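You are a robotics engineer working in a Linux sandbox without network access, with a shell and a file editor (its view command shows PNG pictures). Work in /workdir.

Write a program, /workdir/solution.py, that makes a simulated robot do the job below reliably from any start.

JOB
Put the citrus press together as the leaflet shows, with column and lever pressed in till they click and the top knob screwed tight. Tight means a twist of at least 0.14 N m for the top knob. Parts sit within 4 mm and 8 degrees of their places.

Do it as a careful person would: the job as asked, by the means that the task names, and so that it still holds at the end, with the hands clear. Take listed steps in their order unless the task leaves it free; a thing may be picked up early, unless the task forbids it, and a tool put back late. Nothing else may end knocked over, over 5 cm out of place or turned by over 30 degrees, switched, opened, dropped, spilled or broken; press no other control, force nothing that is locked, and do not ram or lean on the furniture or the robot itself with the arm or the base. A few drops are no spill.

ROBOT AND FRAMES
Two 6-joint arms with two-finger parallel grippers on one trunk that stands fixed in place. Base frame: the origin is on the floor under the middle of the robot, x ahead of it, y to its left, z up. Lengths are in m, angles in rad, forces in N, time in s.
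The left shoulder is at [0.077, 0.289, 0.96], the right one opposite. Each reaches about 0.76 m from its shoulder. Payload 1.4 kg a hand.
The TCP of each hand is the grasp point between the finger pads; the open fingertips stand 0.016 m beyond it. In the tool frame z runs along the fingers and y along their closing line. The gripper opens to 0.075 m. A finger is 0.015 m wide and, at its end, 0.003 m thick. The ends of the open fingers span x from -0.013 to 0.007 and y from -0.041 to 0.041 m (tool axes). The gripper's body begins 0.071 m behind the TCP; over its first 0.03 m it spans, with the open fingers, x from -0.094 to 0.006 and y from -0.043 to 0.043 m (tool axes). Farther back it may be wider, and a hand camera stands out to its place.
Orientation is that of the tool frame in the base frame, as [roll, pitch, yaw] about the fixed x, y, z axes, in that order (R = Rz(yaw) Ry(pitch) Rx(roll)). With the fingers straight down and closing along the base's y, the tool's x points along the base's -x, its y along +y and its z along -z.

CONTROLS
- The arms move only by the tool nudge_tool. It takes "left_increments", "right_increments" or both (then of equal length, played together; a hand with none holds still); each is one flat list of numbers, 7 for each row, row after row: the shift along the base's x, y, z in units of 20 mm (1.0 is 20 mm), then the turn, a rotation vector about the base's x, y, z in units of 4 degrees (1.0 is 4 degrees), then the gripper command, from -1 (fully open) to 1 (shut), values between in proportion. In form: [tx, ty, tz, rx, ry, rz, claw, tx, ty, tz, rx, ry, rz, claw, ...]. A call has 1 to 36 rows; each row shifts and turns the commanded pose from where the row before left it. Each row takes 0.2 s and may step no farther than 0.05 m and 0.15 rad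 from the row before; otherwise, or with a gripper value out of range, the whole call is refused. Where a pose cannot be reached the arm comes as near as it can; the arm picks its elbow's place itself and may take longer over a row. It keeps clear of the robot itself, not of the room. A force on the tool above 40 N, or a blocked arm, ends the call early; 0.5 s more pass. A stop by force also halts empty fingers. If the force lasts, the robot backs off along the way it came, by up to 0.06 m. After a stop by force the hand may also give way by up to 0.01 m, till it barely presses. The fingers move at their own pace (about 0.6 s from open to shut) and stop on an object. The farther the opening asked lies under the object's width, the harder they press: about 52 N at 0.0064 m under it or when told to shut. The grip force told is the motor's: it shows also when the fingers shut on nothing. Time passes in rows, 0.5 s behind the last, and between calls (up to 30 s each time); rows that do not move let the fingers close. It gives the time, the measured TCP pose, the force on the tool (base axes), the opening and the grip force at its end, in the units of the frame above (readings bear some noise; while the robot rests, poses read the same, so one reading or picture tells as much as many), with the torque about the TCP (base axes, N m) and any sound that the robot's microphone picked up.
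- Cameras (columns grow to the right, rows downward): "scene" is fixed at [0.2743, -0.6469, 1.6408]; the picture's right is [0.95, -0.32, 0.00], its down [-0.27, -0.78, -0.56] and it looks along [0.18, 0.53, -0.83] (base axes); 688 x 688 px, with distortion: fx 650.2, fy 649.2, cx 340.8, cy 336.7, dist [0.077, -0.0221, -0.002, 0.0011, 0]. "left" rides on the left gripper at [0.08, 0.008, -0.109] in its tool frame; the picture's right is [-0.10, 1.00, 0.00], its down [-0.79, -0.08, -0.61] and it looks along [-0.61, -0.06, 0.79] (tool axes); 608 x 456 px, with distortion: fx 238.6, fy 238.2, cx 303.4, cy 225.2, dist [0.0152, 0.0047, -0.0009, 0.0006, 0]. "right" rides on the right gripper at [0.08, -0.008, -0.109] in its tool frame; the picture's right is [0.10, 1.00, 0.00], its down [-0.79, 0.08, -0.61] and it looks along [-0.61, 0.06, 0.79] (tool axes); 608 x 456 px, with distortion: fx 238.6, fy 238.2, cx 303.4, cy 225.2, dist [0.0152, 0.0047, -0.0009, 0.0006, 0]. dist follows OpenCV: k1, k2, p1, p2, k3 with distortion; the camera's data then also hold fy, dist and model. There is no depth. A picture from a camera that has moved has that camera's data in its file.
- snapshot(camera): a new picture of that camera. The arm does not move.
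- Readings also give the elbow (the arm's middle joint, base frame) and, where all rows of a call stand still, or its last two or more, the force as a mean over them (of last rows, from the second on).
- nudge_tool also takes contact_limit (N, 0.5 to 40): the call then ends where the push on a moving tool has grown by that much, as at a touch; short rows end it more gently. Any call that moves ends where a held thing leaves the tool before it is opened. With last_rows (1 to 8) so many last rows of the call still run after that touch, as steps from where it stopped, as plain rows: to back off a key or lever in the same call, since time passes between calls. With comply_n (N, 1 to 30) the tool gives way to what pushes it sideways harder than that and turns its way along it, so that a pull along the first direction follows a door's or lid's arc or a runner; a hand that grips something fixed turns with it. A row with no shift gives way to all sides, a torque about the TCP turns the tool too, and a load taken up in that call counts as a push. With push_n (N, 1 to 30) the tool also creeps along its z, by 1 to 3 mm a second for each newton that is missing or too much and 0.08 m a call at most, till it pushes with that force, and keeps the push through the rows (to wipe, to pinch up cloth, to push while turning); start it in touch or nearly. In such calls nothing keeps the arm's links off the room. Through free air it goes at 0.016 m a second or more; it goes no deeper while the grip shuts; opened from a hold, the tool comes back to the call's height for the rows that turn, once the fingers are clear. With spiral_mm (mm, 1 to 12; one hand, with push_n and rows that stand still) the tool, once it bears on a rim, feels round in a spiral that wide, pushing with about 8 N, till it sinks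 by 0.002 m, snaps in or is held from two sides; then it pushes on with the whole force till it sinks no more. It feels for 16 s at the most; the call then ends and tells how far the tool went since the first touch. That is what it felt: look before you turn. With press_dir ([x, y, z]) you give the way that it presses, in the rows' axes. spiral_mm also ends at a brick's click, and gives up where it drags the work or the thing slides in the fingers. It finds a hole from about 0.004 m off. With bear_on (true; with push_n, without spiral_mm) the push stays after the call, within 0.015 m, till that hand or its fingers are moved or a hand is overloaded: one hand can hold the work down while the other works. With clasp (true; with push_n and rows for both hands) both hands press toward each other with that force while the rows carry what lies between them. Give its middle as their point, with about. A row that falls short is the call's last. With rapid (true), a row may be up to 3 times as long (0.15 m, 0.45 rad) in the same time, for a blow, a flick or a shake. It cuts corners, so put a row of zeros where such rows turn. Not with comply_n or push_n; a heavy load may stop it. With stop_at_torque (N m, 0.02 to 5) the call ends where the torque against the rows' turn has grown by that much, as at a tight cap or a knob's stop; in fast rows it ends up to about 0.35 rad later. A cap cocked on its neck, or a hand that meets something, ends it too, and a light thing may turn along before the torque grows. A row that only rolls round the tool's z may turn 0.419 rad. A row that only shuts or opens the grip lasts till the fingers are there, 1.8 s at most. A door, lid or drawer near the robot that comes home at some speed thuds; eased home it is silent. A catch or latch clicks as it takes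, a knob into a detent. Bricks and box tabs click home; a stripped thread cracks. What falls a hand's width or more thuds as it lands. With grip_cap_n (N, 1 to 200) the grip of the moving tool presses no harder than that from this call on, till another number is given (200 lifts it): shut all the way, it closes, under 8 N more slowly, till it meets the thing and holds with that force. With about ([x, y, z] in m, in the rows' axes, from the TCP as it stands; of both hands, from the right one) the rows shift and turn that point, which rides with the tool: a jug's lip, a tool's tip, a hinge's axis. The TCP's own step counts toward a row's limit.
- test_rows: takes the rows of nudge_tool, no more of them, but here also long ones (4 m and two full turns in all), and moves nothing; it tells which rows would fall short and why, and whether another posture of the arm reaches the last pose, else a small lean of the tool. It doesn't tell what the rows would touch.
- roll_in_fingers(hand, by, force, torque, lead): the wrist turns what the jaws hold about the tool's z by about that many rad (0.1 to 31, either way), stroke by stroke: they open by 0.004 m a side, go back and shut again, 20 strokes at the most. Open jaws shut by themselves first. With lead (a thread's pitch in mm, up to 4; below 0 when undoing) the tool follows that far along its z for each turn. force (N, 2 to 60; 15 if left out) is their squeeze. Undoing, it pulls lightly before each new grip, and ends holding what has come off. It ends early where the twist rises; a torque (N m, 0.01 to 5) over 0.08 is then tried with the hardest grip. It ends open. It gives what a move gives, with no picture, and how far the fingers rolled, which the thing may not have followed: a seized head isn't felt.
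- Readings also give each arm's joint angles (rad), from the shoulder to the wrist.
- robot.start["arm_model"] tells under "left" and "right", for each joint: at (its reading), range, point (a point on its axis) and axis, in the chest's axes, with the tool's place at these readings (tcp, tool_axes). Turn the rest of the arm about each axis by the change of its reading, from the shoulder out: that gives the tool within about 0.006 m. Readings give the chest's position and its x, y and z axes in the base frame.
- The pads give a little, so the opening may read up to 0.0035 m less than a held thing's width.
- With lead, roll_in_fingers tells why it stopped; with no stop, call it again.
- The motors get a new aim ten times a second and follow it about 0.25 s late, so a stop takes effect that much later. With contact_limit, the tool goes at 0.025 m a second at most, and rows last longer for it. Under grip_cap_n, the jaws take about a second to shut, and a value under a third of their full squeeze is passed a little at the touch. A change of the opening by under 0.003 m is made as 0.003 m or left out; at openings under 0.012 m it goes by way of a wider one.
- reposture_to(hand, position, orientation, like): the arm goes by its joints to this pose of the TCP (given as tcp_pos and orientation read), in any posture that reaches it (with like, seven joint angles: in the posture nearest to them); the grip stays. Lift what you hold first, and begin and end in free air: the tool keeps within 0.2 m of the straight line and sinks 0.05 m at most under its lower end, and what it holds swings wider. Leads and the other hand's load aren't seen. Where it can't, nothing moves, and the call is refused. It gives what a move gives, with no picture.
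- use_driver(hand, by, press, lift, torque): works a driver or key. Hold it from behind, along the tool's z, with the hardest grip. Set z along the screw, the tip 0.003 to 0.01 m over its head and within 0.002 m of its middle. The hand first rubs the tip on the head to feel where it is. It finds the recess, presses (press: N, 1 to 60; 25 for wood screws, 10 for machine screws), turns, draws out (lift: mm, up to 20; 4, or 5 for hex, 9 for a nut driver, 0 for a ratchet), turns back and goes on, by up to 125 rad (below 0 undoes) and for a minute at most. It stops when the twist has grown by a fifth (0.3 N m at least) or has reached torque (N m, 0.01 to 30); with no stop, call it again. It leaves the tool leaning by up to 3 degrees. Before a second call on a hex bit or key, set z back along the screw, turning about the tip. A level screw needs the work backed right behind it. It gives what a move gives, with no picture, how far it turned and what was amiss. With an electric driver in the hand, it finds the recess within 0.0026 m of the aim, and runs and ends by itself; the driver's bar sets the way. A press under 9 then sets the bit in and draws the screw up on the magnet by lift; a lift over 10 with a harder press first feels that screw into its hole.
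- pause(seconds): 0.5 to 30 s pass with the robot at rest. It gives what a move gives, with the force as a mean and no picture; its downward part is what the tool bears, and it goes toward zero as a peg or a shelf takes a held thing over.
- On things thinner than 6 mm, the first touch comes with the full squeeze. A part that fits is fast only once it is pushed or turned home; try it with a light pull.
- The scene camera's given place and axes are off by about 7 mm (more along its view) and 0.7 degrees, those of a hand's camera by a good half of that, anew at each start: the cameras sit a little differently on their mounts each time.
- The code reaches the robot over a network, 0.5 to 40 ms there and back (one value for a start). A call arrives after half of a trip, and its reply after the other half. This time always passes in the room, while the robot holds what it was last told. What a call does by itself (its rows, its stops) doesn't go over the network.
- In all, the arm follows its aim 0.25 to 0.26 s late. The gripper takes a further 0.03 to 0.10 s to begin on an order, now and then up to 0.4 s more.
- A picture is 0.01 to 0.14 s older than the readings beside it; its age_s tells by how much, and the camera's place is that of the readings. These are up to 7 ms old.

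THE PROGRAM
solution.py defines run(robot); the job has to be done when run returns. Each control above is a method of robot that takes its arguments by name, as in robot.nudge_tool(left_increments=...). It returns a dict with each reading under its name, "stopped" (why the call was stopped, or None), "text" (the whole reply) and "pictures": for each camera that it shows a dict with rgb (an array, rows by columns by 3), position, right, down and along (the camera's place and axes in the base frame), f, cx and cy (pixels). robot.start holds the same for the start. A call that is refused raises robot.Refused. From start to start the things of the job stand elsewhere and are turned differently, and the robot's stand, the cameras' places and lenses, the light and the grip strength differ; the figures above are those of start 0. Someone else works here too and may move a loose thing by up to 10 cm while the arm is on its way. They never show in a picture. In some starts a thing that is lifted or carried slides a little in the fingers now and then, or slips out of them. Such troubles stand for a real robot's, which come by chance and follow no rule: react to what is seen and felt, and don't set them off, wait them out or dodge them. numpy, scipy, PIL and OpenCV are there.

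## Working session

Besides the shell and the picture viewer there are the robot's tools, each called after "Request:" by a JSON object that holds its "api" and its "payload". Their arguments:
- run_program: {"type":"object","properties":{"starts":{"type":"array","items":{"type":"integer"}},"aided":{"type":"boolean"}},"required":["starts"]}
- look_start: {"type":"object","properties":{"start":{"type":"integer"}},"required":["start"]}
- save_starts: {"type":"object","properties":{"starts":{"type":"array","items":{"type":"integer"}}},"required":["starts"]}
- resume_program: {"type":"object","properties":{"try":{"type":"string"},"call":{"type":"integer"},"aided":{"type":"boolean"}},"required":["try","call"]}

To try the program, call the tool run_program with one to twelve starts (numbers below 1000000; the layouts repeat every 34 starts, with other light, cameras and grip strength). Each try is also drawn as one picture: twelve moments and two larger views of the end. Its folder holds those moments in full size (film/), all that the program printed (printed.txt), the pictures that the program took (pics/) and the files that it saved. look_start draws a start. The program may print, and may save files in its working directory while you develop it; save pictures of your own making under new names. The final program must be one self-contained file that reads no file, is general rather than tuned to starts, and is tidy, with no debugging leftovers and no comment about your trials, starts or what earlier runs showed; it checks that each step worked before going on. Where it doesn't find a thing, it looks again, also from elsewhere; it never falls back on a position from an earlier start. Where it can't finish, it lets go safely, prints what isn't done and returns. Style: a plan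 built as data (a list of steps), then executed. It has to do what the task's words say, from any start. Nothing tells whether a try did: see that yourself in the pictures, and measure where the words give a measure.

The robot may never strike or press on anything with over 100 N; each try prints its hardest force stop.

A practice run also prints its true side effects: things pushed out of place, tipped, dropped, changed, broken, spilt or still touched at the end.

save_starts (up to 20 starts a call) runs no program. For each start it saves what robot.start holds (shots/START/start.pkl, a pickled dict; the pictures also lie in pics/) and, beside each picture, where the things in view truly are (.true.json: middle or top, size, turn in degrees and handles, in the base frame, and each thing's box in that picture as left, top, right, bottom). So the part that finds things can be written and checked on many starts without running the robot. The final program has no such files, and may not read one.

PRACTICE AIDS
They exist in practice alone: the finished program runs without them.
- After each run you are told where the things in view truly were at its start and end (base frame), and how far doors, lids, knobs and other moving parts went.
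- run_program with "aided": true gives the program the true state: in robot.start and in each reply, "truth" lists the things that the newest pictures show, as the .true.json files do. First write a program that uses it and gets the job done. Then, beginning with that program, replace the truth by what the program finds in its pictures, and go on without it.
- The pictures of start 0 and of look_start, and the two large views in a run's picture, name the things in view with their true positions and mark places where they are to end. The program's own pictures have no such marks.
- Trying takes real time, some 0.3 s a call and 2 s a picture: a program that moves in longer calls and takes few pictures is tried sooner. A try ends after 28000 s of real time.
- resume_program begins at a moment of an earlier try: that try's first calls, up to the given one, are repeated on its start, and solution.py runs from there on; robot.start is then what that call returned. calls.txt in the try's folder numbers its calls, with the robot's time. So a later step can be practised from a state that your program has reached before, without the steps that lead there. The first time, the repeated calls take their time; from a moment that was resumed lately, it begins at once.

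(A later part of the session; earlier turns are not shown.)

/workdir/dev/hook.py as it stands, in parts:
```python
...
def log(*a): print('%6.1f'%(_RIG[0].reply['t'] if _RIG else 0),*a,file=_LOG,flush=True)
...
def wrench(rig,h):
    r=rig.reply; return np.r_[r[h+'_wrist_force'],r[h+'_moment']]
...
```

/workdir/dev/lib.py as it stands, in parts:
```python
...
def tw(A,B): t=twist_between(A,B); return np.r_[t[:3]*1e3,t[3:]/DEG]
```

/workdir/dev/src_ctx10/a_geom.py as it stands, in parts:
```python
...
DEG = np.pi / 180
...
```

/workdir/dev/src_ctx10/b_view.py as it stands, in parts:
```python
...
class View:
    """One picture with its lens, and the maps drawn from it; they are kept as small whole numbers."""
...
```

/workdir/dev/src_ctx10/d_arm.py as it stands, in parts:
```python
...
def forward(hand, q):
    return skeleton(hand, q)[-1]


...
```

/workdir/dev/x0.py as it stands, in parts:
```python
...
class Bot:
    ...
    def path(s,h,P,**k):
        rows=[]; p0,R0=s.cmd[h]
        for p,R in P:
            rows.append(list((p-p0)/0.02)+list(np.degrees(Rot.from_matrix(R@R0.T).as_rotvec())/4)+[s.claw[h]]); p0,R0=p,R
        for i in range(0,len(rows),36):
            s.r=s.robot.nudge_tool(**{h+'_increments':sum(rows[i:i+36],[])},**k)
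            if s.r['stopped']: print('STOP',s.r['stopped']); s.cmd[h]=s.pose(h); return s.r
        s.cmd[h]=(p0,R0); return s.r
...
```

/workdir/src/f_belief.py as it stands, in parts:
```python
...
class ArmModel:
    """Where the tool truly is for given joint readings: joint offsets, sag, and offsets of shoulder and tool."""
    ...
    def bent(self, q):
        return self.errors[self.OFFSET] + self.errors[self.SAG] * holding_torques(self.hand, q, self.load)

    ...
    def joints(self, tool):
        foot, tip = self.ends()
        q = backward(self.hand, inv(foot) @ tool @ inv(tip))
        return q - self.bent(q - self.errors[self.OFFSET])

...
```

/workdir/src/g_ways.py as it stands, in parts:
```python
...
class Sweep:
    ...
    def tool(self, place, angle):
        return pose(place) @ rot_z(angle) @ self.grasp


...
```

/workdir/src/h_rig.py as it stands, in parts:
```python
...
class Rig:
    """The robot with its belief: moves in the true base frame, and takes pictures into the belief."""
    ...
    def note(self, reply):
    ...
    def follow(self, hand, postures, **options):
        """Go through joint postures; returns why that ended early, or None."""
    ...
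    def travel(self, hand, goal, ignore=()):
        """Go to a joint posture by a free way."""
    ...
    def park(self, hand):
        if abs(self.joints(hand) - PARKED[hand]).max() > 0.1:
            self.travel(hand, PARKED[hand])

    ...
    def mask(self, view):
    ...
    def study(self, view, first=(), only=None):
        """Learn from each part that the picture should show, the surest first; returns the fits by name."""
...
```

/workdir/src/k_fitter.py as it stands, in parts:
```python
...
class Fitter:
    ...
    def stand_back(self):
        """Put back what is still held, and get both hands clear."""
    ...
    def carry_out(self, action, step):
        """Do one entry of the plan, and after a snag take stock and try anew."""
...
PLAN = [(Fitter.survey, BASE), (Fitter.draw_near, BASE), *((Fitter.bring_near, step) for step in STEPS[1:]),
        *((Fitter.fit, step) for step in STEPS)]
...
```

View /workdir/v/a.png

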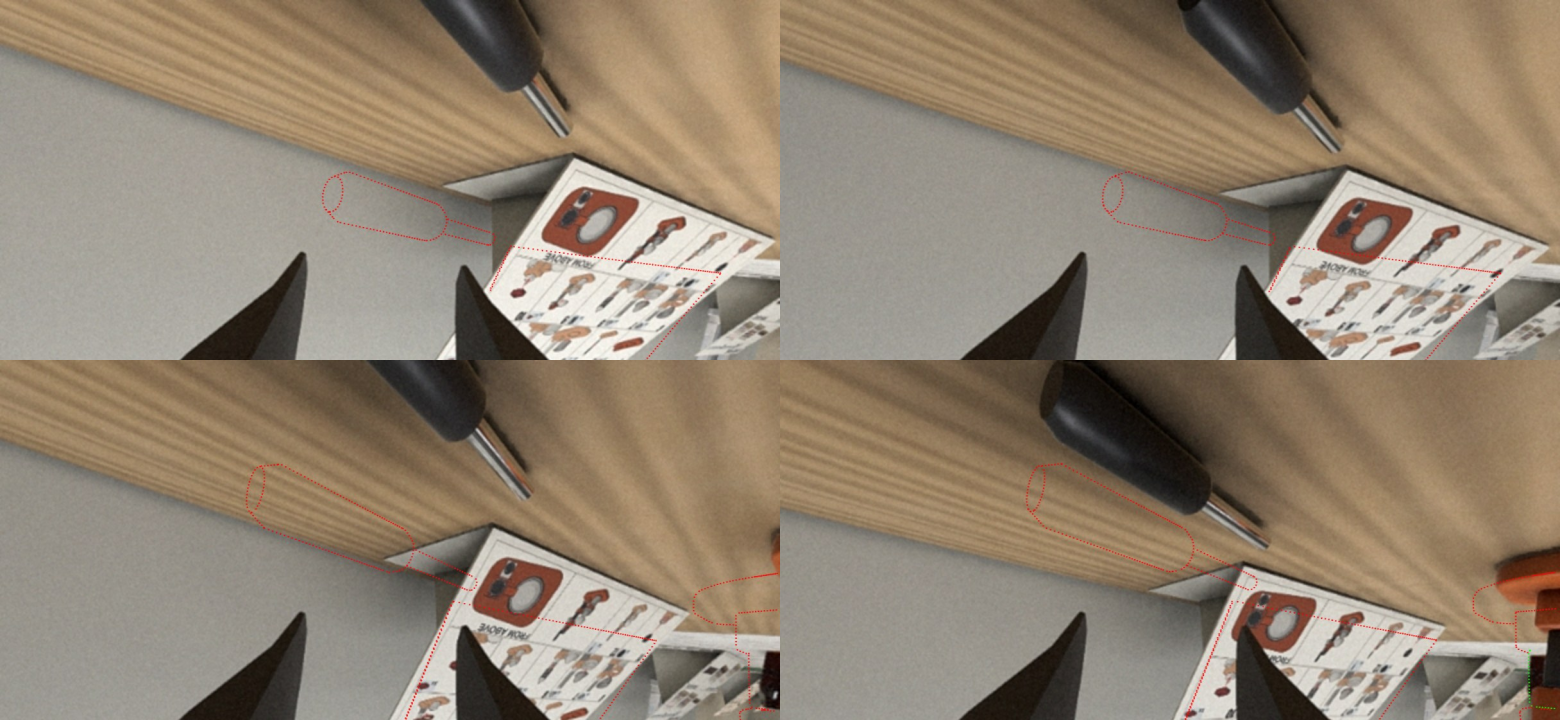

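```bash
cd /workdir; cat dev/build.py dev/only.py; python - <<'E'
import pickle
s=pickle.load(open('/workdir/shots/15/start.pkl','rb'))
print(s.keys()); 
for j in s['arm_model']['right']['joints'] if 'joints' in s['arm_model']['right'] else [s['arm_model']['right']]: print(j)
print({k:v for k,v in s['pictures']['right'].items() if k!='rgb'})
E
```

```text
# usage: build.py [dev files...]  -> solution.py
import sys,glob,hashlib,os,subprocess
src=''.join(open(f).read() for f in sorted(glob.glob('/workdir/src/*.py')))
if len(sys.argv)>1:
    key=open('/workdir/dev/gkey').read().strip(); f=f'/workdir/dev/gr_{key}.pkl'
    if not os.path.exists(f): subprocess.run(['python','-c','import sys;sys.path.insert(0,"/workdir/dev");from lib import *;cached()'])
    src+=f'\n_GRASPS={f!r}\n'+''.join(open('/workdir/dev/'+f+'.py').read() for f in sys.argv[1:])
else:
    import re
    src=re.sub(r'(?m)^ *(log|self\.trace)\(.*\n','',src).replace('    def trace(self, step, level):\n        pass\n\n','')
open('/workdir/solution.py','w').write(src); compile(src,'s','exec'); print(len(src.splitlines()),'lines')

# ======================= DEV: shove practice
def run(robot):
    f=Fitter(Rig(robot)); f.carry_out(*PLAN[0]); step=STEPS[-1]
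    for k in range(4):
        leg=f.next_leg(step,0); log('LEG',leg and leg.cost, carry(f.belief.pose('lever'),[(0,0,0),(0,0,0.142)]).ravel()*1e3)
        if leg and k>1: break
        s=best_shove(f.belief,'lever',f.area,f.rig.chance); log('SHOVE',s and (s[0],carry(s[1],(0,0,0.016))*1e3,(s[2]-s[1])[:3,3]*1e3,s[1][:3,2]*10))
        if not s: break
        f.hands.shove('lever',*s); f.take_stock(step)
    f.stand_back()
dict_keys(['stopped', 'text', 't', 'left_tcp_pos', 'left_orientation', 'left_wrist_force', 'left_moment', 'left_opening', 'left_grasp_force', 'left_joint angles', 'left_elbow', 'right_tcp_pos', 'right_orientation', 'right_wrist_force', 'right_moment', 'right_opening', 'right_grasp_force', 'right_joint angles', 'right_elbow', 'chest position', 'chest axes', 'pictures', 'arm_model'])
{'at': [-0.54472, 0.09163, 0.0, 1.79088, 1.24459, 1.58232, -0.53686], 'range': [[-2.58309, 3.01942], [-1.53589, 2.05949], [0.0, 0.0], [0.03491, 3.05433], [-1.53589, 1.53589], [0.03491, 3.10669], [-2.05949, 2.05949]], 'point': [[0.06, -0.3, -0.0409], [0.0771, -0.3103, 0.0], [0.0771, -0.3103, 0.0], [0.0978, -0.3229, 0.2629], [0.3129, -0.4532, 0.2449], [0.3476, -0.4743, 0.1714], [0.3141, -0.4544, 0.1356]], 'axis': [[0.0, 0.0, 1.0], [0.5182, 0.8552, 0.0], [0.0, 0.0, 0.0], [0.5182, 0.8552, 0.0], [0.5182, 0.8552, 0.0], [-0.8551, 0.5182, -0.0145], [0.0064, -0.0174, -0.9998]], 'slides': [False, False, False, False, False, False, False], 'tcp': [0.2709, -0.4564, 0.0043], 'tool_axes': [[-0.9999, 0.008, -0.0066], [0.0081, 0.9998, -0.0174], [0.0064, -0.0174, -0.9998]]}
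{'position': array([ 0.1902, -0.4614,  1.073 ]), 'right': array([-0.0893,  0.9958, -0.017 ]), 'down': array([0.7836, 0.0808, 0.616 ]), 'along': array([ 0.6148,  0.0417, -0.7876]), 'f': 238.6, 'cx': 303.4, 'cy': 225.2, 'fy': 238.2, 'dist': array([ 0.0152,  0.0047, -0.0009,  0.0006,  0.    ]), 'model': 'radial', 'age_s': 0.047}
```

```bash
cd /workdir; cat > dev/x1.py <<'E'

# ======================= DEV: stretched posture
def run(robot):
    f=Fitter(Rig(robot)); f.carry_out(*PLAN[0]); rig=f.rig; h='right'; rig.park('left')
    import copy
    def shot(tag):
        r=rig.robot.snapshot(camera=h); q0=rig.joints(h).copy(); rig.note(r); view=View(h,r['pictures'][h]); view.posture=rig.joints(h); rig.mask(view)
        with np.printoptions(precision=3): log(tag,_N[0],'age',r['pictures'][h]['age_s'],'q',rig.joints(h),'raw',np.array(r[h+'_joint angles']),'tcp',np.array(r[h+'_tcp_pos']),'F',wrench(rig,h)[:3])
        keep=copy.deepcopy(rig.belief.__dict__); rig.study(view); rig.belief.__dict__.update(keep)
    for k,q in enumerate(([-0.158,1.335,0.56,0.65,0.52,-0.53],[-0.24,1.365,0.545,0.54,0.55,-0.49],[-0.158,1.27,0.68,0.6,0.52,-0.53])):
        rig.travel(h,np.array([0.043,0.562,1.404,0.619,-0.222,0.241]))
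        try: rig.travel(h,np.array(q),['lever'])
        except Snag as s: log('SNAG',s); continue
        for i in range(4): shot(f'{k} now')
        for i in range(3): rig.note(rig.robot.pause(seconds=0.5+i)); shot(f'{k} paused')
        rig.follow(h,[np.array(q)]); shot(f'{k} again')
    f.stand_back()
E
python dev/build.py hook x1
```

```text
2797 lines
```

Request:
{"api": "run_program", "payload": {"starts": [1001]}}

```text
start 1001: the program crashed; ended at 96 s after 38 calls; force stops 0; side effects: none; picture: runs/049_start1001/film.png
truly, at the start (base frame, m): press base middle [0.53, -0.07, 0.762], turned -90.0 degrees; juice cup middle [0.308, 0.001, 0.766], turned -142.0 degrees; square spacer middle [0.377, -0.139, 0.76], turned -77.0 degrees; ring arm middle [0.463, 0.104, 0.753], turned -98.0 degrees; juice funnel middle [0.528, -0.243, 0.761], turned -84.0 degrees; strainer cone middle [0.37, -0.252, 0.76], turned 81.0 degrees; return spring middle [0.359, -0.08, 0.764], turned 81.0 degrees; press head middle [0.523, -0.425, 0.762], turned 4.0 degrees; rubber buffer middle [0.52, 0.227, 0.748], turned 17.0 degrees; square column middle [0.34, 0.192, 0.75], turned 89.0 degrees; top knob middle [0.608, -0.236, 0.752], turned 173.0 degrees; press lever middle [0.753, -0.355, 0.751], turned 159.0 degrees
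truly, at the end (base frame, m): press base middle [0.53, -0.07, 0.762], turned -90.0 degrees; juice cup middle [0.308, 0.001, 0.766], turned -142.0 degrees; square spacer middle [0.377, -0.139, 0.76], turned -77.0 degrees; ring arm middle [0.463, 0.104, 0.753], turned -98.0 degrees; juice funnel middle [0.528, -0.243, 0.761], turned -84.0 degrees; strainer cone middle [0.37, -0.252, 0.76], turned 81.0 degrees; return spring middle [0.359, -0.08, 0.764], turned 81.0 degrees; press head middle [0.523, -0.425, 0.762], turned 4.0 degrees; rubber buffer middle [0.52, 0.227, 0.748], turned 17.0 degrees; square column middle [0.34, 0.192, 0.75], turned 89.0 degrees; top knob middle [0.608, -0.236, 0.752], turned 173.0 degrees; press lever middle [0.753, -0.355, 0.751], turned 159.0 degrees; press leaflet middle [0.834, 0.002, 0.873], turned -85.0 degrees
Traceback (most recent call last):
  File "solution.py", line 2794, in run
    for i in range(4): shot(f'{k} now')
                       ~~~~^^^^^^^^^^^^
  File "solution.py", line 2787, in shot
    r=rig.robot.snapshot(camera=h); q0=rig.joints(h).copy(); rig.note(r); view=View(h,r['pictures'][h]); view.posture=rig.joints(h); rig.mask(view)
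                                                             ~~~~~~~~^^^
  File "solution.py", line 1531, in note
    swing, lift, _, elbow, pitch, yaw, roll = reply[hand + "_joint angles"]
                                              ~~~~~^^^^^^^^^^^^^^^^^^^^^^^^
KeyError: 'left_joint angles'
```

```bash
cd /workdir; python - <<'E'
s=open('dev/x1.py').read()
s=s.replace("q0=rig.joints(h).copy(); rig.note(r); ","")
s=s.replace("'raw',np.array(r[h+'_joint angles']),'tcp',np.array(r[h+'_tcp_pos']),","'cam',view.told[:3,3],view.told[:3,2],list(r) if _N[0]<39 else '',")
open('dev/x1.py','w').write(s)
E
python dev/build.py hook x1
```

```text
2797 lines
```

Request:
{"api": "run_program", "payload": {"starts": [1001]}}

```text
start 1001: the program ran to its end; ended at 146 s after 78 calls; force stops 0; side effects: none; picture: runs/050_start1001/film.png
truly, at the start (base frame, m): press base middle [0.53, -0.07, 0.762], turned -90.0 degrees; juice cup middle [0.308, 0.001, 0.766], turned -142.0 degrees; square spacer middle [0.377, -0.139, 0.76], turned -77.0 degrees; ring arm middle [0.463, 0.104, 0.753], turned -98.0 degrees; juice funnel middle [0.528, -0.243, 0.761], turned -84.0 degrees; strainer cone middle [0.37, -0.252, 0.76], turned 81.0 degrees; return spring middle [0.359, -0.08, 0.764], turned 81.0 degrees; press head middle [0.523, -0.425, 0.762], turned 4.0 degrees; rubber buffer middle [0.52, 0.227, 0.748], turned 17.0 degrees; square column middle [0.34, 0.192, 0.75], turned 89.0 degrees; top knob middle [0.608, -0.236, 0.752], turned 173.0 degrees; press lever middle [0.753, -0.355, 0.751], turned 159.0 degrees
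truly, at the end (base frame, m): press base middle [0.53, -0.07, 0.762], turned -90.0 degrees; juice cup middle [0.308, 0.001, 0.766], turned -142.0 degrees; square spacer middle [0.377, -0.139, 0.76], turned -77.0 degrees; ring arm middle [0.463, 0.104, 0.753], turned -98.0 degrees; juice funnel middle [0.528, -0.243, 0.761], turned -84.0 degrees; strainer cone middle [0.37, -0.252, 0.76], turned 81.0 degrees; return spring middle [0.359, -0.08, 0.764], turned 81.0 degrees; press head middle [0.523, -0.425, 0.762], turned 4.0 degrees; rubber buffer middle [0.52, 0.227, 0.748], turned 17.0 degrees; square column middle [0.34, 0.192, 0.75], turned 89.0 degrees; top knob middle [0.608, -0.236, 0.752], turned 173.0 degrees; press lever middle [0.753, -0.355, 0.751], turned 159.0 degrees
```

```bash
cd /workdir; sed -n '/CHECKPOINT/,$p' runs/050_start1001/log.txt | tr -s ' ' | cut -c1-200; tail -14 runs/050_start1001/moves.txt | tr -s ' '
```

```text
 88.8 CHECKPOINT survey base 35
 97.7 0 now 38 age 0.036 q [-0.155 1.353 0.543 0.681 0.519 -0.523] cam [ 0.575 -0.412 0.807] [ 0.795 0.584 -0.165] ['stopped', 'text', 'taken', 'pictures'] F [ 9.4 -1.6 -0.4]
 97.7 look 38 right lea!:0.11/1.2 bas!:0.07/1.5 kno!:0.05/1.6 lev!:0.02/0.4
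 97.7 0 now 39 age 0.045 q [-0.155 1.353 0.543 0.681 0.519 -0.523] cam [ 0.576 -0.412 0.806] [ 0.796 0.584 -0.159] F [ 9.4 -1.6 -0.4]
 97.7 look 39 right lea!:0.12/1.7 bas!:0.15/2.3 kno!:0.07/1.8 lev!:0.10/1.7
 97.7 0 now 40 age 0.021 q [-0.155 1.353 0.543 0.681 0.519 -0.523] cam [ 0.576 -0.412 0.806] [ 0.796 0.584 -0.159] F [ 9.4 -1.6 -0.4]
 97.7 look 40 right lea:0.54/4.9 bas:0.63/4.1 kno:0.56/2.9 lev:0.61/3.0
 97.7 0 now 41 age 0.043 q [-0.155 1.353 0.543 0.681 0.519 -0.523] cam [ 0.575 -0.412 0.804] [ 0.795 0.584 -0.164] F [ 9.4 -1.6 -0.4]
 97.7 look 41 right lea:0.77/3.7 bas:0.52/1.9 kno:0.63/2.2 lev:0.64/2.6
 100.9 0 paused 43 age 0.024 q [-0.154 1.352 0.555 0.667 0.517 -0.521] cam [ 0.575 -0.412 0.804] [ 0.795 0.584 -0.164] F [ 9.6 -1.6 -1. ]
 100.9 look 43 right lea:0.79/3.7 bas!:0.25/2.6 kno:0.63/3.0 lev:0.69/3.0
 103.5 0 paused 45 age 0.014 q [-0.154 1.352 0.557 0.666 0.517 -0.522] cam [ 0.575 -0.412 0.804] [ 0.795 0.584 -0.165] F [ 8.6 -1.6 -0.5]
 103.5 look 45 right lea:0.79/3.6 bas!:0.15/1.5 kno:0.62/3.0 lev:0.66/2.5
 107.0 0 paused 47 age 0.015 q [-0.155 1.351 0.557 0.666 0.517 -0.522] cam [ 0.575 -0.412 0.804] [ 0.795 0.584 -0.165] F [ 6.9 -1.1 -0.4]
 107.0 look 47 right lea:0.79/3.5 bas:0.53/2.3 kno:0.66/2.0 lev:0.65/2.8
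 108.4 0 again 49 age 0.016 q [-0.156 1.314 0.6 0.627 0.52 -0.525] cam [ 0.579 -0.414 0.812] [ 0.798 0.587 -0.138] F [ 9.5 -1.9 -1. ]
 108.4 look 49 right lea:0.77/3.7 bas:0.66/2.6 kno:0.62/2.8 lev:0.64/3.3
 114.6 1 now 52 age 0.037 q [-0.238 1.405 0.5 0.582 0.546 -0.488] cam [ 0.581 -0.454 0.791] [ 0.854 0.512 -0.088] F [ 8. -1.6 -1.6]
 114.6 look 52 right lea!:0.08/0.9 lev!:0.01/0.8 kno!:0.09/2.1
 114.6 1 now 53 age 0.016 q [-0.238 1.405 0.5 0.582 0.546 -0.488] cam [ 0.579 -0.453 0.783] [ 0.853 0.512 -0.098] F [ 8. -1.6 -1.6]
 114.6 look 53 right lea!:0.07/1.3 lev!:0.01/0.7 kno!:0.06/0.9
 114.6 1 now 54 age 0.029 q [-0.238 1.405 0.5 0.582 0.546 -0.488] cam [ 0.582 -0.454 0.784] [ 0.855 0.512 -0.087] F [ 8. -1.6 -1.6]
 114.6 look 54 right lea!:0.08/0.8 lev!:0.07/2.4 kno!:0.09/0.5
 114.6 1 now 55 age 0.018 q [-0.238 1.405 0.5 0.582 0.546 -0.488] cam [ 0.582 -0.454 0.784] [ 0.855 0.512 -0.087] F [ 8. -1.6 -1.6]
 114.6 look 55 right lea!:0.11/1.1 lev!:0.13/1.1 kno!:0.16/2.5
 117.6 1 paused 57 age 0.039 q [-0.238 1.419 0.501 0.566 0.545 -0.488] cam [ 0.582 -0.454 0.783] [ 0.855 0.512 -0.086] F [12.3 -3. -2.3]
 117.6 look 57 right lea:0.68/4.1 lev:0.71/2.8 kno:0.68/3.9
 120.0 1 paused 59 age 0.039 q [-0.238 1.418 0.503 0.565 0.546 -0.489] cam [ 0.582 -0.454 0.783] [ 0.855 0.512 -0.086] F [10.8 -3.5 -2.3]
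 120.0 look 59 right lea:0.71/4.8 lev:0.67/2.5 kno:0.72/2.9
 123.5 1 paused 61 age 0.04 q [-0.239 1.417 0.504 0.565 0.545 -0.488] cam [ 0.582 -0.454 0.784] [ 0.855 0.512 -0.086] F [11.9 -2. -1.4]
 123.5 look 61 right lea:0.69/3.9 lev:0.66/2.6 kno:0.69/2.9
 124.6 1 again 63 age 0.022 q [-0.238 1.355 0.558 0.523 0.544 -0.486] cam [ 0.587 -0.455 0.803] [ 0.858 0.511 -0.052] F [-11.9 3.7 1.3]
 124.6 look 63 right lea:0.72/3.7 lev!:0.16/0.8 kno:0.57/2.6
 130.8 2 now 66 age 0.046 q [-0.159 1.268 0.667 0.599 0.517 -0.533] cam [ 0.577 -0.415 0.818] [ 0.799 0.586 -0.135] F [ 9.8 -1. -1.7]
 130.8 look 66 right lea!:0.20/1.5 bas!:0.17/1.7 kno!:0.15/2.5 lev!:0.29/1.1
 130.8 2 now 67 age 0.032 q [-0.159 1.268 0.667 0.599 0.517 -0.533] cam [ 0.578 -0.416 0.82 ] [ 0.8 0.585 -0.13 ] F [ 9.8 -1. -1.7]
 130.8 look 67 right lea:0.55/4.1 bas:0.68/2.1 kno:0.59/1.4 lev:0.52/2.1
 130.8 2 now 68 age 0.041 q [-0.159 1.268 0.667 0.599 0.517 -0.533] cam [ 0.578 -0.416 0.82 ] [ 0.8 0.585 -0.13 ] F [ 9.8 -1. -1.7]
 130.8 look 68 right lea!:0.67/6.1 bas:0.52/2.1 kno:0.60/1.0 lev:0.67/1.5
 130.8 2 now 69 age 0.037 q [-0.159 1.268 0.667 0.599 0.517 -0.533] cam [ 0.578 -0.416 0.82 ] [ 0.8 0.585 -0.13 ] F [ 9.8 -1. -1.7]
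 130.8 look 69 right lea!:0.67/6.0 bas:0.53/2.7 kno:0.60/1.0 lev:0.50/3.3
 133.7 2 paused 71 age 0.018 q [-0.158 1.271 0.656 0.601 0.518 -0.532] cam [ 0.578 -0.416 0.82 ] [ 0.8 0.585 -0.131] F [ 5.3 -0.8 0.7]
 133.7 look 71 right lea!:0.70/5.6 bas:0.80/2.3 kno:0.59/1.9 lev:0.67/1.9
 136.3 2 paused 73 age 0.021 q [-0.158 1.268 0.662 0.597 0.516 -0.531] cam [ 0.578 -0.416 0.82 ] [ 0.8 0.585 -0.132] F [3.2 0.3 0.2]
 136.3 look 73 right lea!:0.71/5.9 bas:0.82/2.4 kno:0.59/1.9 lev:0.68/1.9
 139.8 2 paused 75 age 0.033 q [-0.159 1.268 0.665 0.596 0.518 -0.532] cam [ 0.577 -0.416 0.819] [ 0.8 0.585 -0.132] F [ 4.6 -0.8 0.7]
 139.8 look 75 right lea!:0.70/5.6 bas:0.51/1.5 kno:0.61/1.2 lev:0.67/1.8
 141.0 2 again 77 age 0.024 q [-0.16 1.27 0.694 0.599 0.523 -0.53 ] cam [ 0.57 -0.414 0.811] [ 0.795 0.587 -0.153] F [-12.2 3.2 1.2]
 141.0 look 77 right lea:0.77/4.1 bas:0.53/3.1 kno:0.65/1.4 lev:0.64/1.7
28 28 l 30 [-0.558 0.886 0.861 1.388 -0.003 -1.618] dq [ 0.1 5.7 -0.8 2.2 8.8 -10.1] F [-2.2 0.6 0.5 -0.1 0. 0. ] op 75.0 
30 30 l 19 [ 0.347 -0.448 1.893 1.406 0.007 -0.001] dq [ 5.8 -6.6 8.5 -2.5 -2.4 4.4] F [3.3 0.1 3.7 0. 0.1 0.1] op 75.0 
31 31 r 14 [ 0.433 0.319 1.619 0.794 -0.01 -0.029] dq [ -0.7 3.2 3.7 -10.5 0.1 -2.3] F [-0.5 -0.9 0.2 0. 0. 0. ] op 75.0 
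33 33 r 19 [ 0.207 0.738 1.212 1.42 0.507 -1.815] dq [-2.9 0.2 7.1 -3. 2.2 -3.2] F [-1.4 0.1 0.2 0. 0. -0.1] op 75.0 
36 36 r 27 [ 0.042 0.565 1.399 0.625 -0.223 0.24 ] dq [-1.6 -7.8 6.7 -9.8 -3.5 4.2] F [-0.4 0.7 -1.2 -0. 0. 0. ] op 75.0 
37 37 r 12 [-0.155 1.353 0.543 0.681 0.519 -0.523] dq [ -5.8 -12.9 15. -27. 5.8 -10.7] F [ 9.4 -1.6 -0.4 -0. 0.1 -0.1] op 75.0 
48 48 r 1 [-0.156 1.314 0.6 0.627 0.52 -0.525] dq [ -4.9 15.7 -38.5 19. 4.3 -8.6] F [ 9.5 -1.9 -1. -0. -0. -0. ] op 75.0 
50 50 r 12 [ 0.043 0.559 1.45 0.597 -0.222 0.242] dq [ 2.5 -2.3 -44.5 18.2 -4.3 2.5] F [-4.1 -0.8 -3.1 0. -0.1 0. ] op 75.0 
51 51 r 11 [-0.238 1.405 0.5 0.582 0.546 -0.488] dq [ -4.5 -35. 42.5 -46.1 8.9 -5.9] F [ 8. -1.6 -1.6 -0. 0.1 0. ] op 75.0 
62 62 r 1 [-0.238 1.355 0.558 0.523 0.544 -0.486] dq [ -4.4 5.2 -11.4 12.9 10.8 -7.4] F [-11.9 3.7 1.3 -0.1 -0. 0. ] op 75.0 
64 64 r 11 [ 0.046 0.565 1.436 0.607 -0.222 0.243] dq [ -0.3 -7.9 -30.5 15.6 -4.3 1.5] F [-5.4 -0.2 -2.1 0. -0.1 0. ] op 75.0 
65 65 r 12 [-0.159 1.268 0.667 0.599 0.517 -0.533] dq [-1.9 6.8 11.3 -2.5 7.3 -0.3] F [ 9.8 -1. -1.7 0. 0.1 -0.1] op 75.0 
76 76 r 1 [-0.16 1.27 0.694 0.599 0.523 -0.53 ] dq [ 0.4 4.8 -12.1 5.2 1.8 0.5] F [-12.2 3.2 1.2 0. -0.1 -0. ] op 75.0 
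78 78 r 22 [-0.356 -0.45 1.889 1.402 -0.001 -0.001] dq [ 3.2 -5.5 13.1 1.8 -3.2 4.6] F [ 3.1 0.8 2.8 -0. 0. -0.1] op 75.0 
```

```bash
cd /workdir; dev/ov 050_start1001 52 53 54 55 57 38
```

```text
(no output)
```

View /workdir/v/a.png

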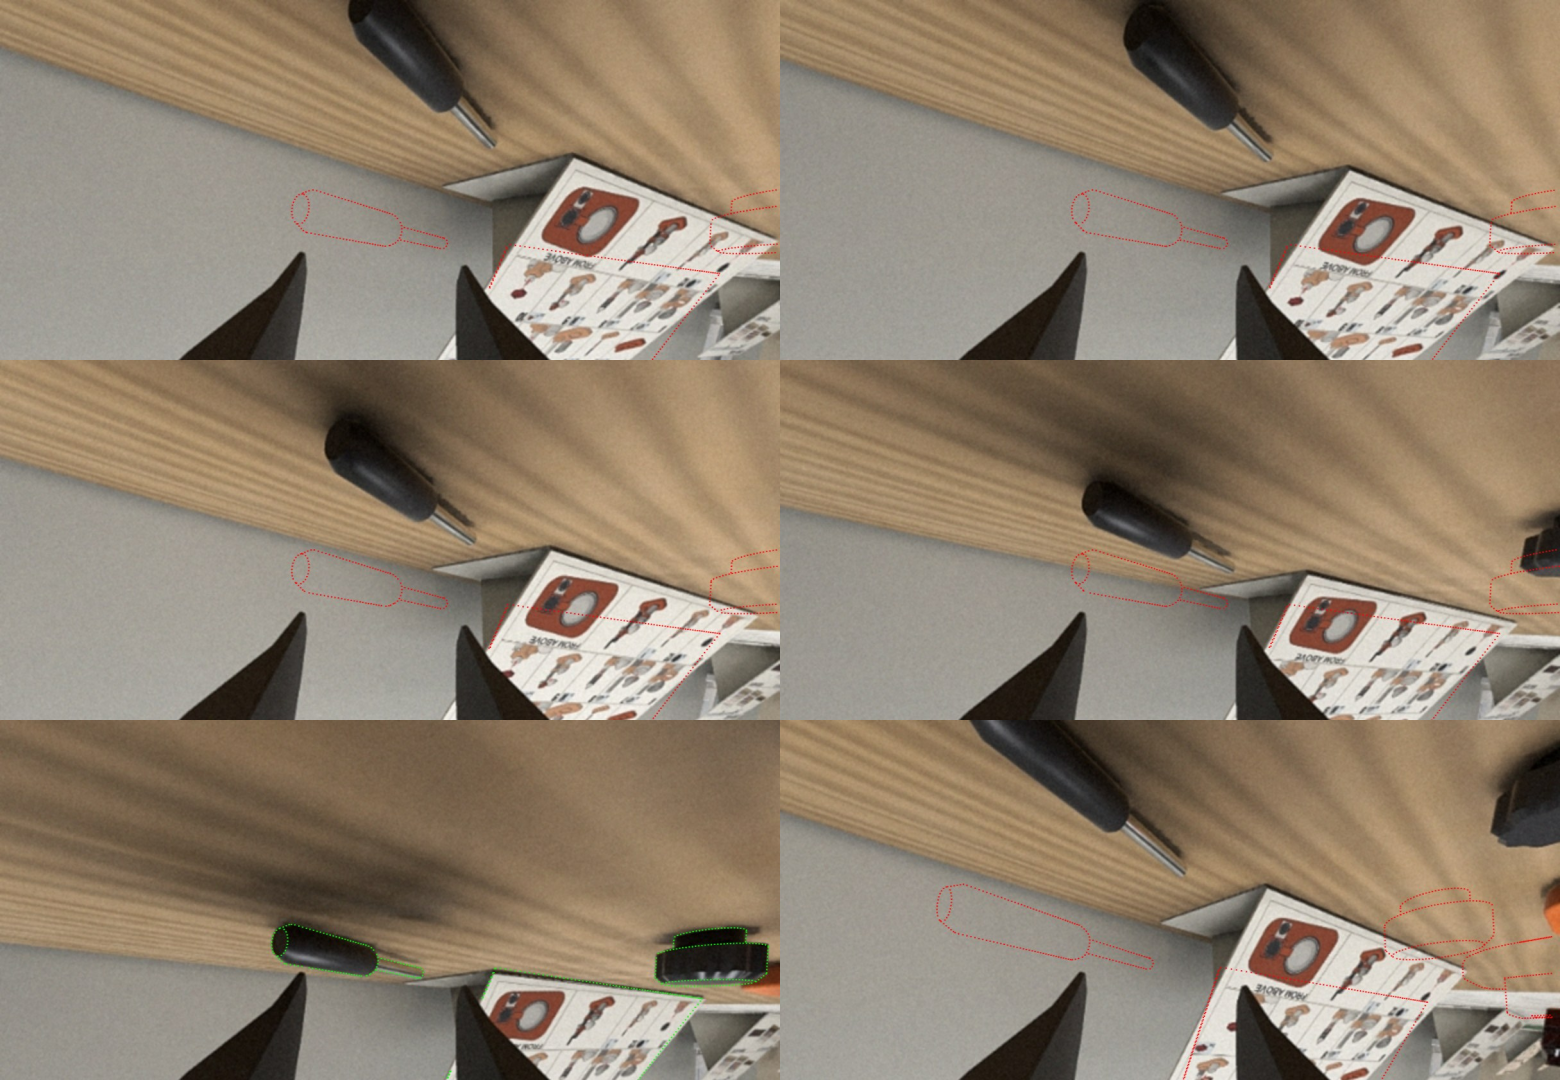

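```bash
cd /workdir/dev; cat > t42.py <<'E'
from lib import *
import sys
run=sys.argv[1]; lo,hi=int(sys.argv[2]),int(sys.argv[3]); h=sys.argv[4] if len(sys.argv)>4 else 'right'
np.set_printoptions(precision=1,linewidth=220)
for f in sorted(glob.glob(f'/workdir/runs/{run}/o/*{h}.pkl')):
    n=int(os.path.basename(f)[:4])
    if lo<=n<=hi:
        b=pickle.load(open(f,'rb'))[6]; a=b['arms'][h]; e=a['errors']; A=ArmModel(h); A.__dict__.update(a)
        print(n,'el %.2f'%a['q'][2],'off',e[:6]/DEG,'sag',e[7:11]*1e3,'foot',e[12:15]*1e3,e[15:18]/DEG,'bent',A.bent(a['q'])[1:4]/DEG,'d',tw(forward(h,a['q']),A.tool(a['q']))[:3])
E
python t42.py 048_start1007 0 260; for s in 1001 1002 1003 1004 1005 1006 1008; do python t42.py 048_start$s 0 2000 | tail -1;  python t42.py 048_start$s 0 2000 left| tail -1; done; awk '$1>=160 && $1<=187' ../runs/048_start1007/moves.txt | tr -s ' '
```

```text
26 el 1.25 off [ 0.3 -0.3  0.1 -3.9 -0.4  0.3] sag [0.8 0.6 6.7 7.1] foot [-11.3   0.5   3. ] [ 0.  -0.4  0.1] bent [ 0.1  0.2 -3.8] d [ 0.1 10.6  3.4]
34 el 1.94 off [ 0.3 -0.3  0.3 -4.  -0.4  0.4] sag [1.  0.4 5.6 7. ] foot [-11.3  -0.2   4.2] [ 0.  -0.5  0.1] bent [ 0.   0.4 -3.8] d [1.6 2.3 9.3]
36 el 0.96 off [ 0.3 -0.3  0.5 -4.2 -0.4  0.3] sag [1.  0.4 5.4 7.1] foot [-11.4  -0.2   4.9] [ 0.  -0.5  0.1] bent [ 0.3  0.6 -4.2] d [2.2 7.4 3.4]
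42 el 0.84 off [ 0.3 -0.6  0.6 -4.2 -0.4  0.4] sag [1.3 0.5 5.7 6.9] foot [-11.8  -0.7   4.3] [ 0.  -0.5  0.1] bent [ 0.4  0.7 -3.9] d [-2.3  4.7 10.3]
45 el 0.78 off [ 0.3 -0.3  0.8 -4.5 -0.5  0.4] sag [1.  0.4 4.3 7. ] foot [-12.4  -0.8   5.4] [ 0.1 -0.5  0.1] bent [ 0.5  0.9 -4.3] d [-3.7  5.  10.5]
49 el 0.73 off [ 0.3 -0.1  0.8 -4.6 -0.5  0.4] sag [0.9 0.4 4.2 7.1] foot [-12.6  -0.7   5.9] [ 0.  -0.6  0.1] bent [ 0.5  1.  -4.3] d [-4.   5.  10.7]
51 el 1.27 off [ 0.3 -0.2  0.6 -4.5 -0.5  0.4] sag [1.  1.  4.4 5.9] foot [-12.6  -0.7   5. ] [ 0.  -0.6  0.1] bent [ 0.5  0.9 -4.2] d [-6.3  4.8 12.6]
60 el 1.27 off [ 0.2 -0.1  0.3 -4.2 -0.4  0.3] sag [0.9 1.  4.1 6.8] foot [-12.4  -0.4   3.5] [-0.  -0.6  0.1] bent [ 0.5  0.6 -4. ] d [-4.3  3.6 12.3]
86 el 0.81 off [ 0.3 -0.1  0.3 -4.2 -0.4  0.3] sag [0.9 0.6 4.2 6.3] foot [-13.1  -1.3   3.8] [ 0.  -0.6  0.1] bent [ 0.5  0.5 -4. ] d [-0.6 -0.1  8.6]
90 el 0.76 off [ 0.3 -0.1  0.5 -4.4 -0.5  0.3] sag [0.9 0.7 3.8 6.3] foot [-13.4  -0.6   5.1] [ 0.  -0.5  0.1] bent [ 0.6  0.7 -4.2] d [-2.4 -0.2  8.6]
93 el 0.78 off [ 0.3 -0.1  0.5 -4.4 -0.5  0.3] sag [0.9 0.7 3.7 6.6] foot [-13.4  -0.7   5.1] [-0.  -0.6  0.1] bent [ 0.6  0.7 -4.3] d [-2.6 -0.   8.9]
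95 el 0.76 off [ 0.3 -0.   0.4 -4.3 -0.5  0.3] sag [0.8 0.7 4.  6.3] foot [-13.3  -0.8   4.5] [ 0.  -0.6  0.1] bent [ 0.6  0.6 -4.1] d [-1.8  0.8  8.4]
97 el 2.45 off [ 0.3 -0.2  0.4 -4.5 -0.5  0.3] sag [1.  1.4 3.  8.2] foot [-13.1  -0.7   5.1] [ 0.  -0.6  0.1] bent [ 0.2  0.7 -4.3] d [-2.8  0.5 14.8]
104 el 2.47 off [ 0.3 -0.   0.1 -4.1 -0.5  0.3] sag [0.9 1.  4.6 7.9] foot [-13.4  -1.    3.4] [ 0.1 -0.6  0.1] bent [ 0.3  0.3 -3.9] d [-2.5  0.1 14.2]
122 el 2.26 off [ 0.3 -0.   0.1 -4.1 -0.4  0.3] sag [0.9 0.9 4.9 7.5] foot [-14.2  -0.3   2.9] [ 0.1 -0.6  0.1] bent [ 0.4  0.3 -3.8] d [-5.5  0.7 16. ]
138 el 2.26 off [ 0.3  0.  -0.  -4.  -0.4  0.3] sag [0.9 1.  5.  7.4] foot [-14.3  -0.3   2.9] [ 0.  -0.6  0.1] bent [ 0.4  0.2 -3.7] d [-4.1  1.1 15.6]
140 el 0.95 off [ 0.3  0.  -0.1 -4.  -0.4  0.3] sag [0.8 1.  5.2 7.4] foot [-14.3  -0.3   2.8] [ 0.  -0.6  0.1] bent [ 0.6  0.2 -3.8] d [-2.2 -1.2  6. ]
156 el 0.94 off [ 0.3  0.  -0.1 -4.  -0.5  0.3] sag [0.9 1.  5.  6.8] foot [-14.6  -0.4   2.5] [ 0.  -0.6  0.1] bent [ 0.6  0.2 -3.8] d [-3.  -1.3  6. ]
163 el 0.57 off [ 0.3  0.1 -0.1 -4.  -0.4  0.3] sag [0.8 1.  5.  7.2] foot [-14.7  -0.3   2.3] [ 0.  -0.7  0.1] bent [ 0.7  0.2 -3.7] d [-6.2  1.1 12.2]
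168 el 0.46 off [ 0.3  0.2 -0.2 -4.  -0.5  0.3] sag [0.8 1.  4.8 7.5] foot [-14.8  -0.3   1.9] [ 0.  -0.7  0.1] bent [ 0.8  0.2 -3.6] d [-6.9  2.  12.3]
181 el 0.59 off [ 0.3  0.2 -0.3 -3.8 -0.5  0.3] sag [0.7 1.  4.7 7.2] foot [-15.2   0.1   1.2] [ 0.  -0.7  0.1] bent [ 0.8  0.  -3.5] d [-7.2  1.4 12.2]
184 el 0.49 off [ 0.3  0.3 -0.3 -3.8 -0.5  0.3] sag [0.7 1.  4.5 7.2] foot [-15.2   0.2   1. ] [ 0.  -0.7  0. ] bent [ 0.8 -0.  -3.5] d [-7.3  1.8 12.5]
201 el 0.81 off [ 0.3  0.3 -0.4 -3.7 -0.5  0.3] sag [0.7 1.  4.7 6.7] foot [-15.1   0.1   0.5] [ 0.  -0.7  0. ] bent [ 0.8 -0.1 -3.4] d [-9.6  1.8 13.3]
216 el 0.49 off [ 0.3  0.3 -0.4 -3.7 -0.5  0.3] sag [0.7 1.  4.5 6.5] foot [-15.4   0.2   0.9] [ 0.  -0.8  0. ] bent [ 0.8 -0.1 -3.4] d [-7.4  1.6 12.9]
219 el 0.49 off [ 0.3  0.5 -0.4 -3.7 -0.5  0.3] sag [0.6 0.9 3.8 7.1] foot [-15.7   0.4   0.9] [ 0.  -0.8  0. ] bent [ 0.9 -0.1 -3.5] d [-7.4  1.3 16. ]
232 el 0.51 off [ 0.3  0.5 -0.4 -3.7 -0.5  0.3] sag [0.5 1.  3.8 5.8] foot [-15.7   0.4   1. ] [ 0.  -0.8  0. ] bent [ 0.9 -0.1 -3.5] d [-7.8  1.9 13.1]
233 el 0.51 off [ 0.3  0.5 -0.4 -3.7 -0.5  0.3] sag [0.5 1.  3.8 5.8] foot [-15.7   0.4   1. ] [ 0.  -0.8  0. ] bent [ 0.9 -0.1 -3.5] d [-7.8  1.9 13.1]
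235 el 0.56 off [ 0.3  0.5 -0.4 -3.7 -0.5  0.3] sag [0.5 1.  3.8 5.8] foot [-15.7   0.4   1. ] [ 0.  -0.8  0. ] bent [ 0.9 -0.1 -3.5] d [-7.6  1.9 13.1]
247 el 0.47 off [ 0.3  0.6 -0.5 -3.7 -0.5  0.3] sag [0.5 1.1 3.7 4.9] foot [-15.9   0.6   0.8] [ 0.  -0.9  0. ] bent [ 1.  -0.1 -3.5] d [-7.6  1.3 13.2]
259 el 0.77 off [ 0.3  0.5 -0.5 -3.7 -0.5  0.3] sag [0.5 1.2 3.3 4.1] foot [-15.9   0.7   0.7] [ 0.  -0.8 -0. ] bent [ 0.9 -0.1 -3.5] d [-10.4   2.5  14.6]
856 el 1.26 off [-0.6 -0.2 -0.3 -6.   0.9  1. ] sag [0.8 0.8 4.3 8.4] foot [-19.7  -2.4  -0.9] [-0.2 -0.6  0.9] bent [ 0.3 -0.  -5.8] d [-13.7  12.1   9.2]
843 el 1.84 off [ 0.6  1.  -0.6  0.8 -0.9 -0.4] sag [ 0.5  0.7  7.  20. ] foot [ 3.3  2.4 -3.2] [-0.1 -1.4  0.1] bent [ 1.2 -0.3  1.3] d [ 4.6  6.2 -5.4]
540 el 1.08 off [ 0.3  0.6  0.7 -3.1  0.8  1.7] sag [ 0.7  0.1  7.2 11.2] foot [-6.7  1.9  2.2] [-0.1 -1.4  0.2] bent [ 0.9  0.7 -2.9] d [-3.2 12.   4.8]
524 el 2.20 off [ 0.2 -0.2  0.4  2.3  1.5 -0.3] sag [ 1.   0.3  7.7 11.2] foot [ 6.4  4.6 -3.8] [ 0.  -0.9 -0.1] bent [-0.   0.5  2.8] d [  1.2  14.2 -12.1]
564 el 2.71 off [ 0.1 -0.3  0.7 -0.9 -1.4  0.1] sag [ 1.4 -0.1  9.1 11.5] foot [-1.5  0.1 -0.3] [ 0.  -0.9  0.1] bent [-0.2  0.7 -0.4] d [-5.1 -3.6  2.1]
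563 el 1.74 off [ 0.4  0.4 -0.3  2.5 -1.7 -0.8] sag [ 0.6  0.9  7.2 11.1] foot [ 9.5  0.9 -2. ] [ 0.2 -0.7  0.2] bent [ 0.7 -0.1  2.8] d [ 1.6  6.4 -6.2]
520 el 1.25 off [ 0.2 -0.3  0.7  0.4 -0.8 -4.7] sag [ 1.   0.3  6.2 12.5] foot [ 4.5  3.9 -0.4] [ 0.2 -0.7  0. ] bent [0.1 0.7 0.6] d [ 3.  -2.5 -0.4]
504 el 2.39 off [0.2 0.2 0.5 2.2 0.4 2.5] sag [ 0.8  0.5  6.2 11.9] foot [ 8.6 -3.4 -2.9] [-0.  -1.1 -0. ] bent [0.2 0.7 2.6] d [  3.8   5.2 -11.5]
561 el 2.71 off [-0.1 -0.1  0.6  2.7  1.  -5.6] sag [ 0.8  0.4  5.8 15.4] foot [18.2 -7.  -3.4] [-0.4 -0.9 -0.4] bent [-0.   0.7  3.1] d [ 12.5  -9.9 -10.3]
560 el 1.68 off [-0.   0.4 -0.4 -3.6  0.3  0.5] sag [0.8 1.2 6.9 9.7] foot [-11.9 -12.5  -0.4] [-0.1 -1.   0.1] bent [ 0.7 -0.  -3.2] d [ -6.9 -19.7   8.8]
585 el 1.06 off [-0.  -0.7  0.4 -1.   0.2 -2.7] sag [1.1 0.7 5.2 9.2] foot [-7.3  1.  -2. ] [-0.1 -0.5 -0.1] bent [-0.3  0.6 -0.9] d [-6.9 -2.   2.5]
567 el 0.92 off [ 0.7  0.3  0.1  1.2 -3.6  0.8] sag [0.6 0.4 5.8 9.2] foot [ 0.8  0.8 -1. ] [ 0.3 -0.8  0.4] bent [0.7 0.3 1.5] d [  1.2   4.6 -14.9]
508 el 2.74 off [-0.8 -0.1  0.6 -0.3  1.4 -0.4] sag [ 0.6  1.2  6.3 12.7] foot [-0.1  2.3 -0.3] [-0.2 -0.9 -0.1] bent [0.  0.9 0.2] d [-3.5 -0.2 -2.4]
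507 el 1.87 off [-0.   0.1  0.2 -2.7 -0.8  1.6] sag [ 0.9 -0.1  6.  15.2] foot [-9.3  1.9 -1.6] [-0.  -1.  -0.1] bent [ 0.5  0.2 -2.3] d [-5.8 -1.6  8.5]
160 160 l 29 [ 0.348 -0.458 1.905 1.375 -0.004 -0.006] dq [ 4. -6.8 7.6 4.4 2.4 0.3] F [ 0.8 -0.8 1.8 0. -0.1 -0.1] op 33.5 
161 161 r 1 [-0.273 1.05 0.935 0.724 0.973 -0.991] dq [ 0.3 1.9 2.1 -0.8 -0.9 -3. ] F [ 1.1 0.3 0.7 0. -0. -0. ] op 74.2 
162 162 r 20 [-0.275 1.368 0.574 0.153 -0.29 0.136] dq [ 0.3 14.2 -37.5 19.2 -1.5 3.7] F [-2.6 1.2 -0.1 0. 0. 0. ] op 74.2 
164 164 r 2 [-0.275 1.538 0.325 0.258 -0.282 0.133] dq [ 3. -33.7 60.1 -45. -0.2 -4.1] F [-2. -0.1 0.1 0. 0. -0. ] op 74.2 
165 165 r 1 [-0.271 1.435 0.468 0.14 -0.286 0.134] dq [ 2.6 30.5 -28.4 29.4 -0.6 -5.9] F [ 5.1 -1.8 -1.1 -0. -0. 0.1] op 74.2 
166 166 r 1 [-0.277 1.515 0.417 0.211 -0.275 0.129] dq [ 4.7 -13.9 -9.7 -5.2 -6.7 -2.7] F [-3.3 1.6 0.6 0.1 0.1 -0.1] op 74.2 
167 167 r 1 [-0.272 1.464 0.459 0.169 -0.29 0.131] dq [ 4. 13.1 -54.7 21.1 -5.4 -0.4] F [-4. 1.1 -0.6 -0.1 -0. 0. ] op 74.2 
171 171 r 4 [-0.257 1.109 0.966 -0.024 -0.3 0.136] dq [ 5.4 16. -28.9 48. -8. 6.8] F [-3.3 0.5 -1.4 -0. -0.1 0. ] op 74.2 
172 172 r 22 [-0.345 -0.456 1.903 1.396 -0.001 0.007] dq [ -7.1 0.6 -0.8 7.5 5. -10.3] F [ 0.8 0.1 0.6 -0. -0.1 -0. ] op 74.2 
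174 174 r 17 [-0.331 0.745 1.101 0.668 -0.009 -0.008] dq [ 1.7 3.4 3. -14.9 0.4 2.1] F [-3.6 2.2 -0.4 0. 0. -0. ] op 74.2 
176 176 r 7 [-0.52 0.989 0.625 0.983 0.379 -0.508] dq [ -6.1 0.2 24.6 -11.2 8.5 -6.3] F [ 2.4 -1.2 1.7 0. 0. -0. ] op 74.2 
179 179 r 1 [-0.521 0.99 0.624 0.985 0.379 -0.507] dq [ -5.8 -1. 25.6 -13.5 8.5 -6.8] F [ 2.6 -1.5 1.4 -0. -0. -0. ] op 74.2 
180 180 r 11 [-0.275 1.343 0.591 0.145 -0.276 0.123] dq [ 2.2 32.6 -39.4 13.9 -8.5 6. ] F [-2.3 0.6 0. 0. 0.1 0. ] op 74.2 
182 182 r 3 [-0.279 1.427 0.52 0.126 -0.254 0.111] dq [ -3.1 26.1 -25.7 19.7 8.3 -0.7] F [ 0.8 -0.1 0.4 0. 0.1 -0. ] op 74.2 
183 183 r 1 [-0.279 1.454 0.487 0.157 -0.251 0.117] dq [-3. 7.8 -2.6 -2.6 7.9 -0.2] F [ 1.6 -0.9 0.4 -0. 0. 0. ] op 74.2 
185 185 r 2 [-0.28 1.526 0.43 0.145 -0.271 0.124] dq [ -0.9 22.9 -21.2 -8. -3.5 5.2] F [-0.6 1.2 0.6 0. 0.1 0. ] op 74.2 
186 186 r 1 [-0.277 1.548 0.405 0.134 -0.276 0.126] dq [-1.5 4.1 1.3 -4.5 1.5 3.4] F [ 7.4 -3.2 -1.7 0. 0.1 0.1] op 74.2 
187 187 r 1 [-0.282 1.485 0.51 0.062 -0.264 0.126] dq [ 0. 49.6 -90.4 66.8 0.1 -0.3] F [-4.1 0.4 0.6 -0. -0.1 -0. ] op 74.2 
```

```bash
cd /workdir/dev; cat > t43.py <<'E'
import glob,pickle,re,os,numpy as np
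rows=[]
for d in sorted(glob.glob('/workdir/runs/04[4568]_start*')):
    if not os.path.exists(d+'/moves.txt'): continue
    mv={}
    for l in open(d+'/moves.txt'):
        p=l.split(); mv[int(p[1])]=(p[2],int(p[3]),float(l.split('[')[1].split()[2]))
    for l in open(d+'/log.txt'):
        m=re.match(r'\s*[\d.]+\s+look (\d+) (left|right) (.*)',l)
        if not m: continue
        n=int(m[1]); f=re.findall(r'(\w+)(!?):([\d.]+)/([\d.]+)',m[3])
        if not f or n-1 not in mv or mv[n-1][0]!=m[2][0]: continue
        rows.append((mv[n-1][2],mv[n-1][1],max(float(x[3]) for x in f[:2]),np.mean([x[1]=='!' for x in f[:2]])))
R=np.array(rows)
for lo,hi in ((0,.55),(.55,.65),(.65,.75),(.75,.85),(.85,1),(1,1.3),(1.3,2),(2,2.5),(2.5,4)):
    for big in (1,0):
        k=(R[:,0]>lo)&(R[:,0]<=hi)&((R[:,1]>7)==big)
        if k.any(): print(lo,hi,'long' if big else 'short',k.sum(),'surprise',np.percentile(R[k,2],[50,90,98]).round(1),'bad %.2f'%R[k,3].mean())
E
python t43.py
```

```text
0 0.55 long 3 surprise [1.8 4.4 4.9] bad 0.50
0 0.55 short 8 surprise [2.7 4.7 5.4] bad 0.25
0.55 0.65 long 14 surprise [1.8 3.1 3.2] bad 0.14
0.55 0.65 short 13 surprise [2.  3.2 3.8] bad 0.15
0.65 0.75 long 31 surprise [2.3 5.5 6.2] bad 0.06
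0.65 0.75 short 24 surprise [1.6 2.6 3. ] bad 0.06
0.75 0.85 long 51 surprise [1.7 2.8 5.2] bad 0.01
0.75 0.85 short 30 surprise [2.2 4.3 5.1] bad 0.05
0.85 1 long 79 surprise [1.8 3.5 4.6] bad 0.03
0.85 1 short 85 surprise [1.7 3.4 4.8] bad 0.00
1 1.3 long 213 surprise [1.9 3.3 5. ] bad 0.02
1 1.3 short 248 surprise [1.5 3.  4. ] bad 0.03
1.3 2 long 521 surprise [1.7 2.9 4. ] bad 0.00
1.3 2 short 586 surprise [1.6 2.8 3.8] bad 0.01
2 2.5 long 234 surprise [1.6 2.9 3.4] bad 0.00
2 2.5 short 244 surprise [1.6 2.7 3.5] bad 0.01
2.5 4 long 80 surprise [2.  3.3 5.9] bad 0.02
2.5 4 short 82 surprise [1.6 2.8 3.3] bad 0.00
```

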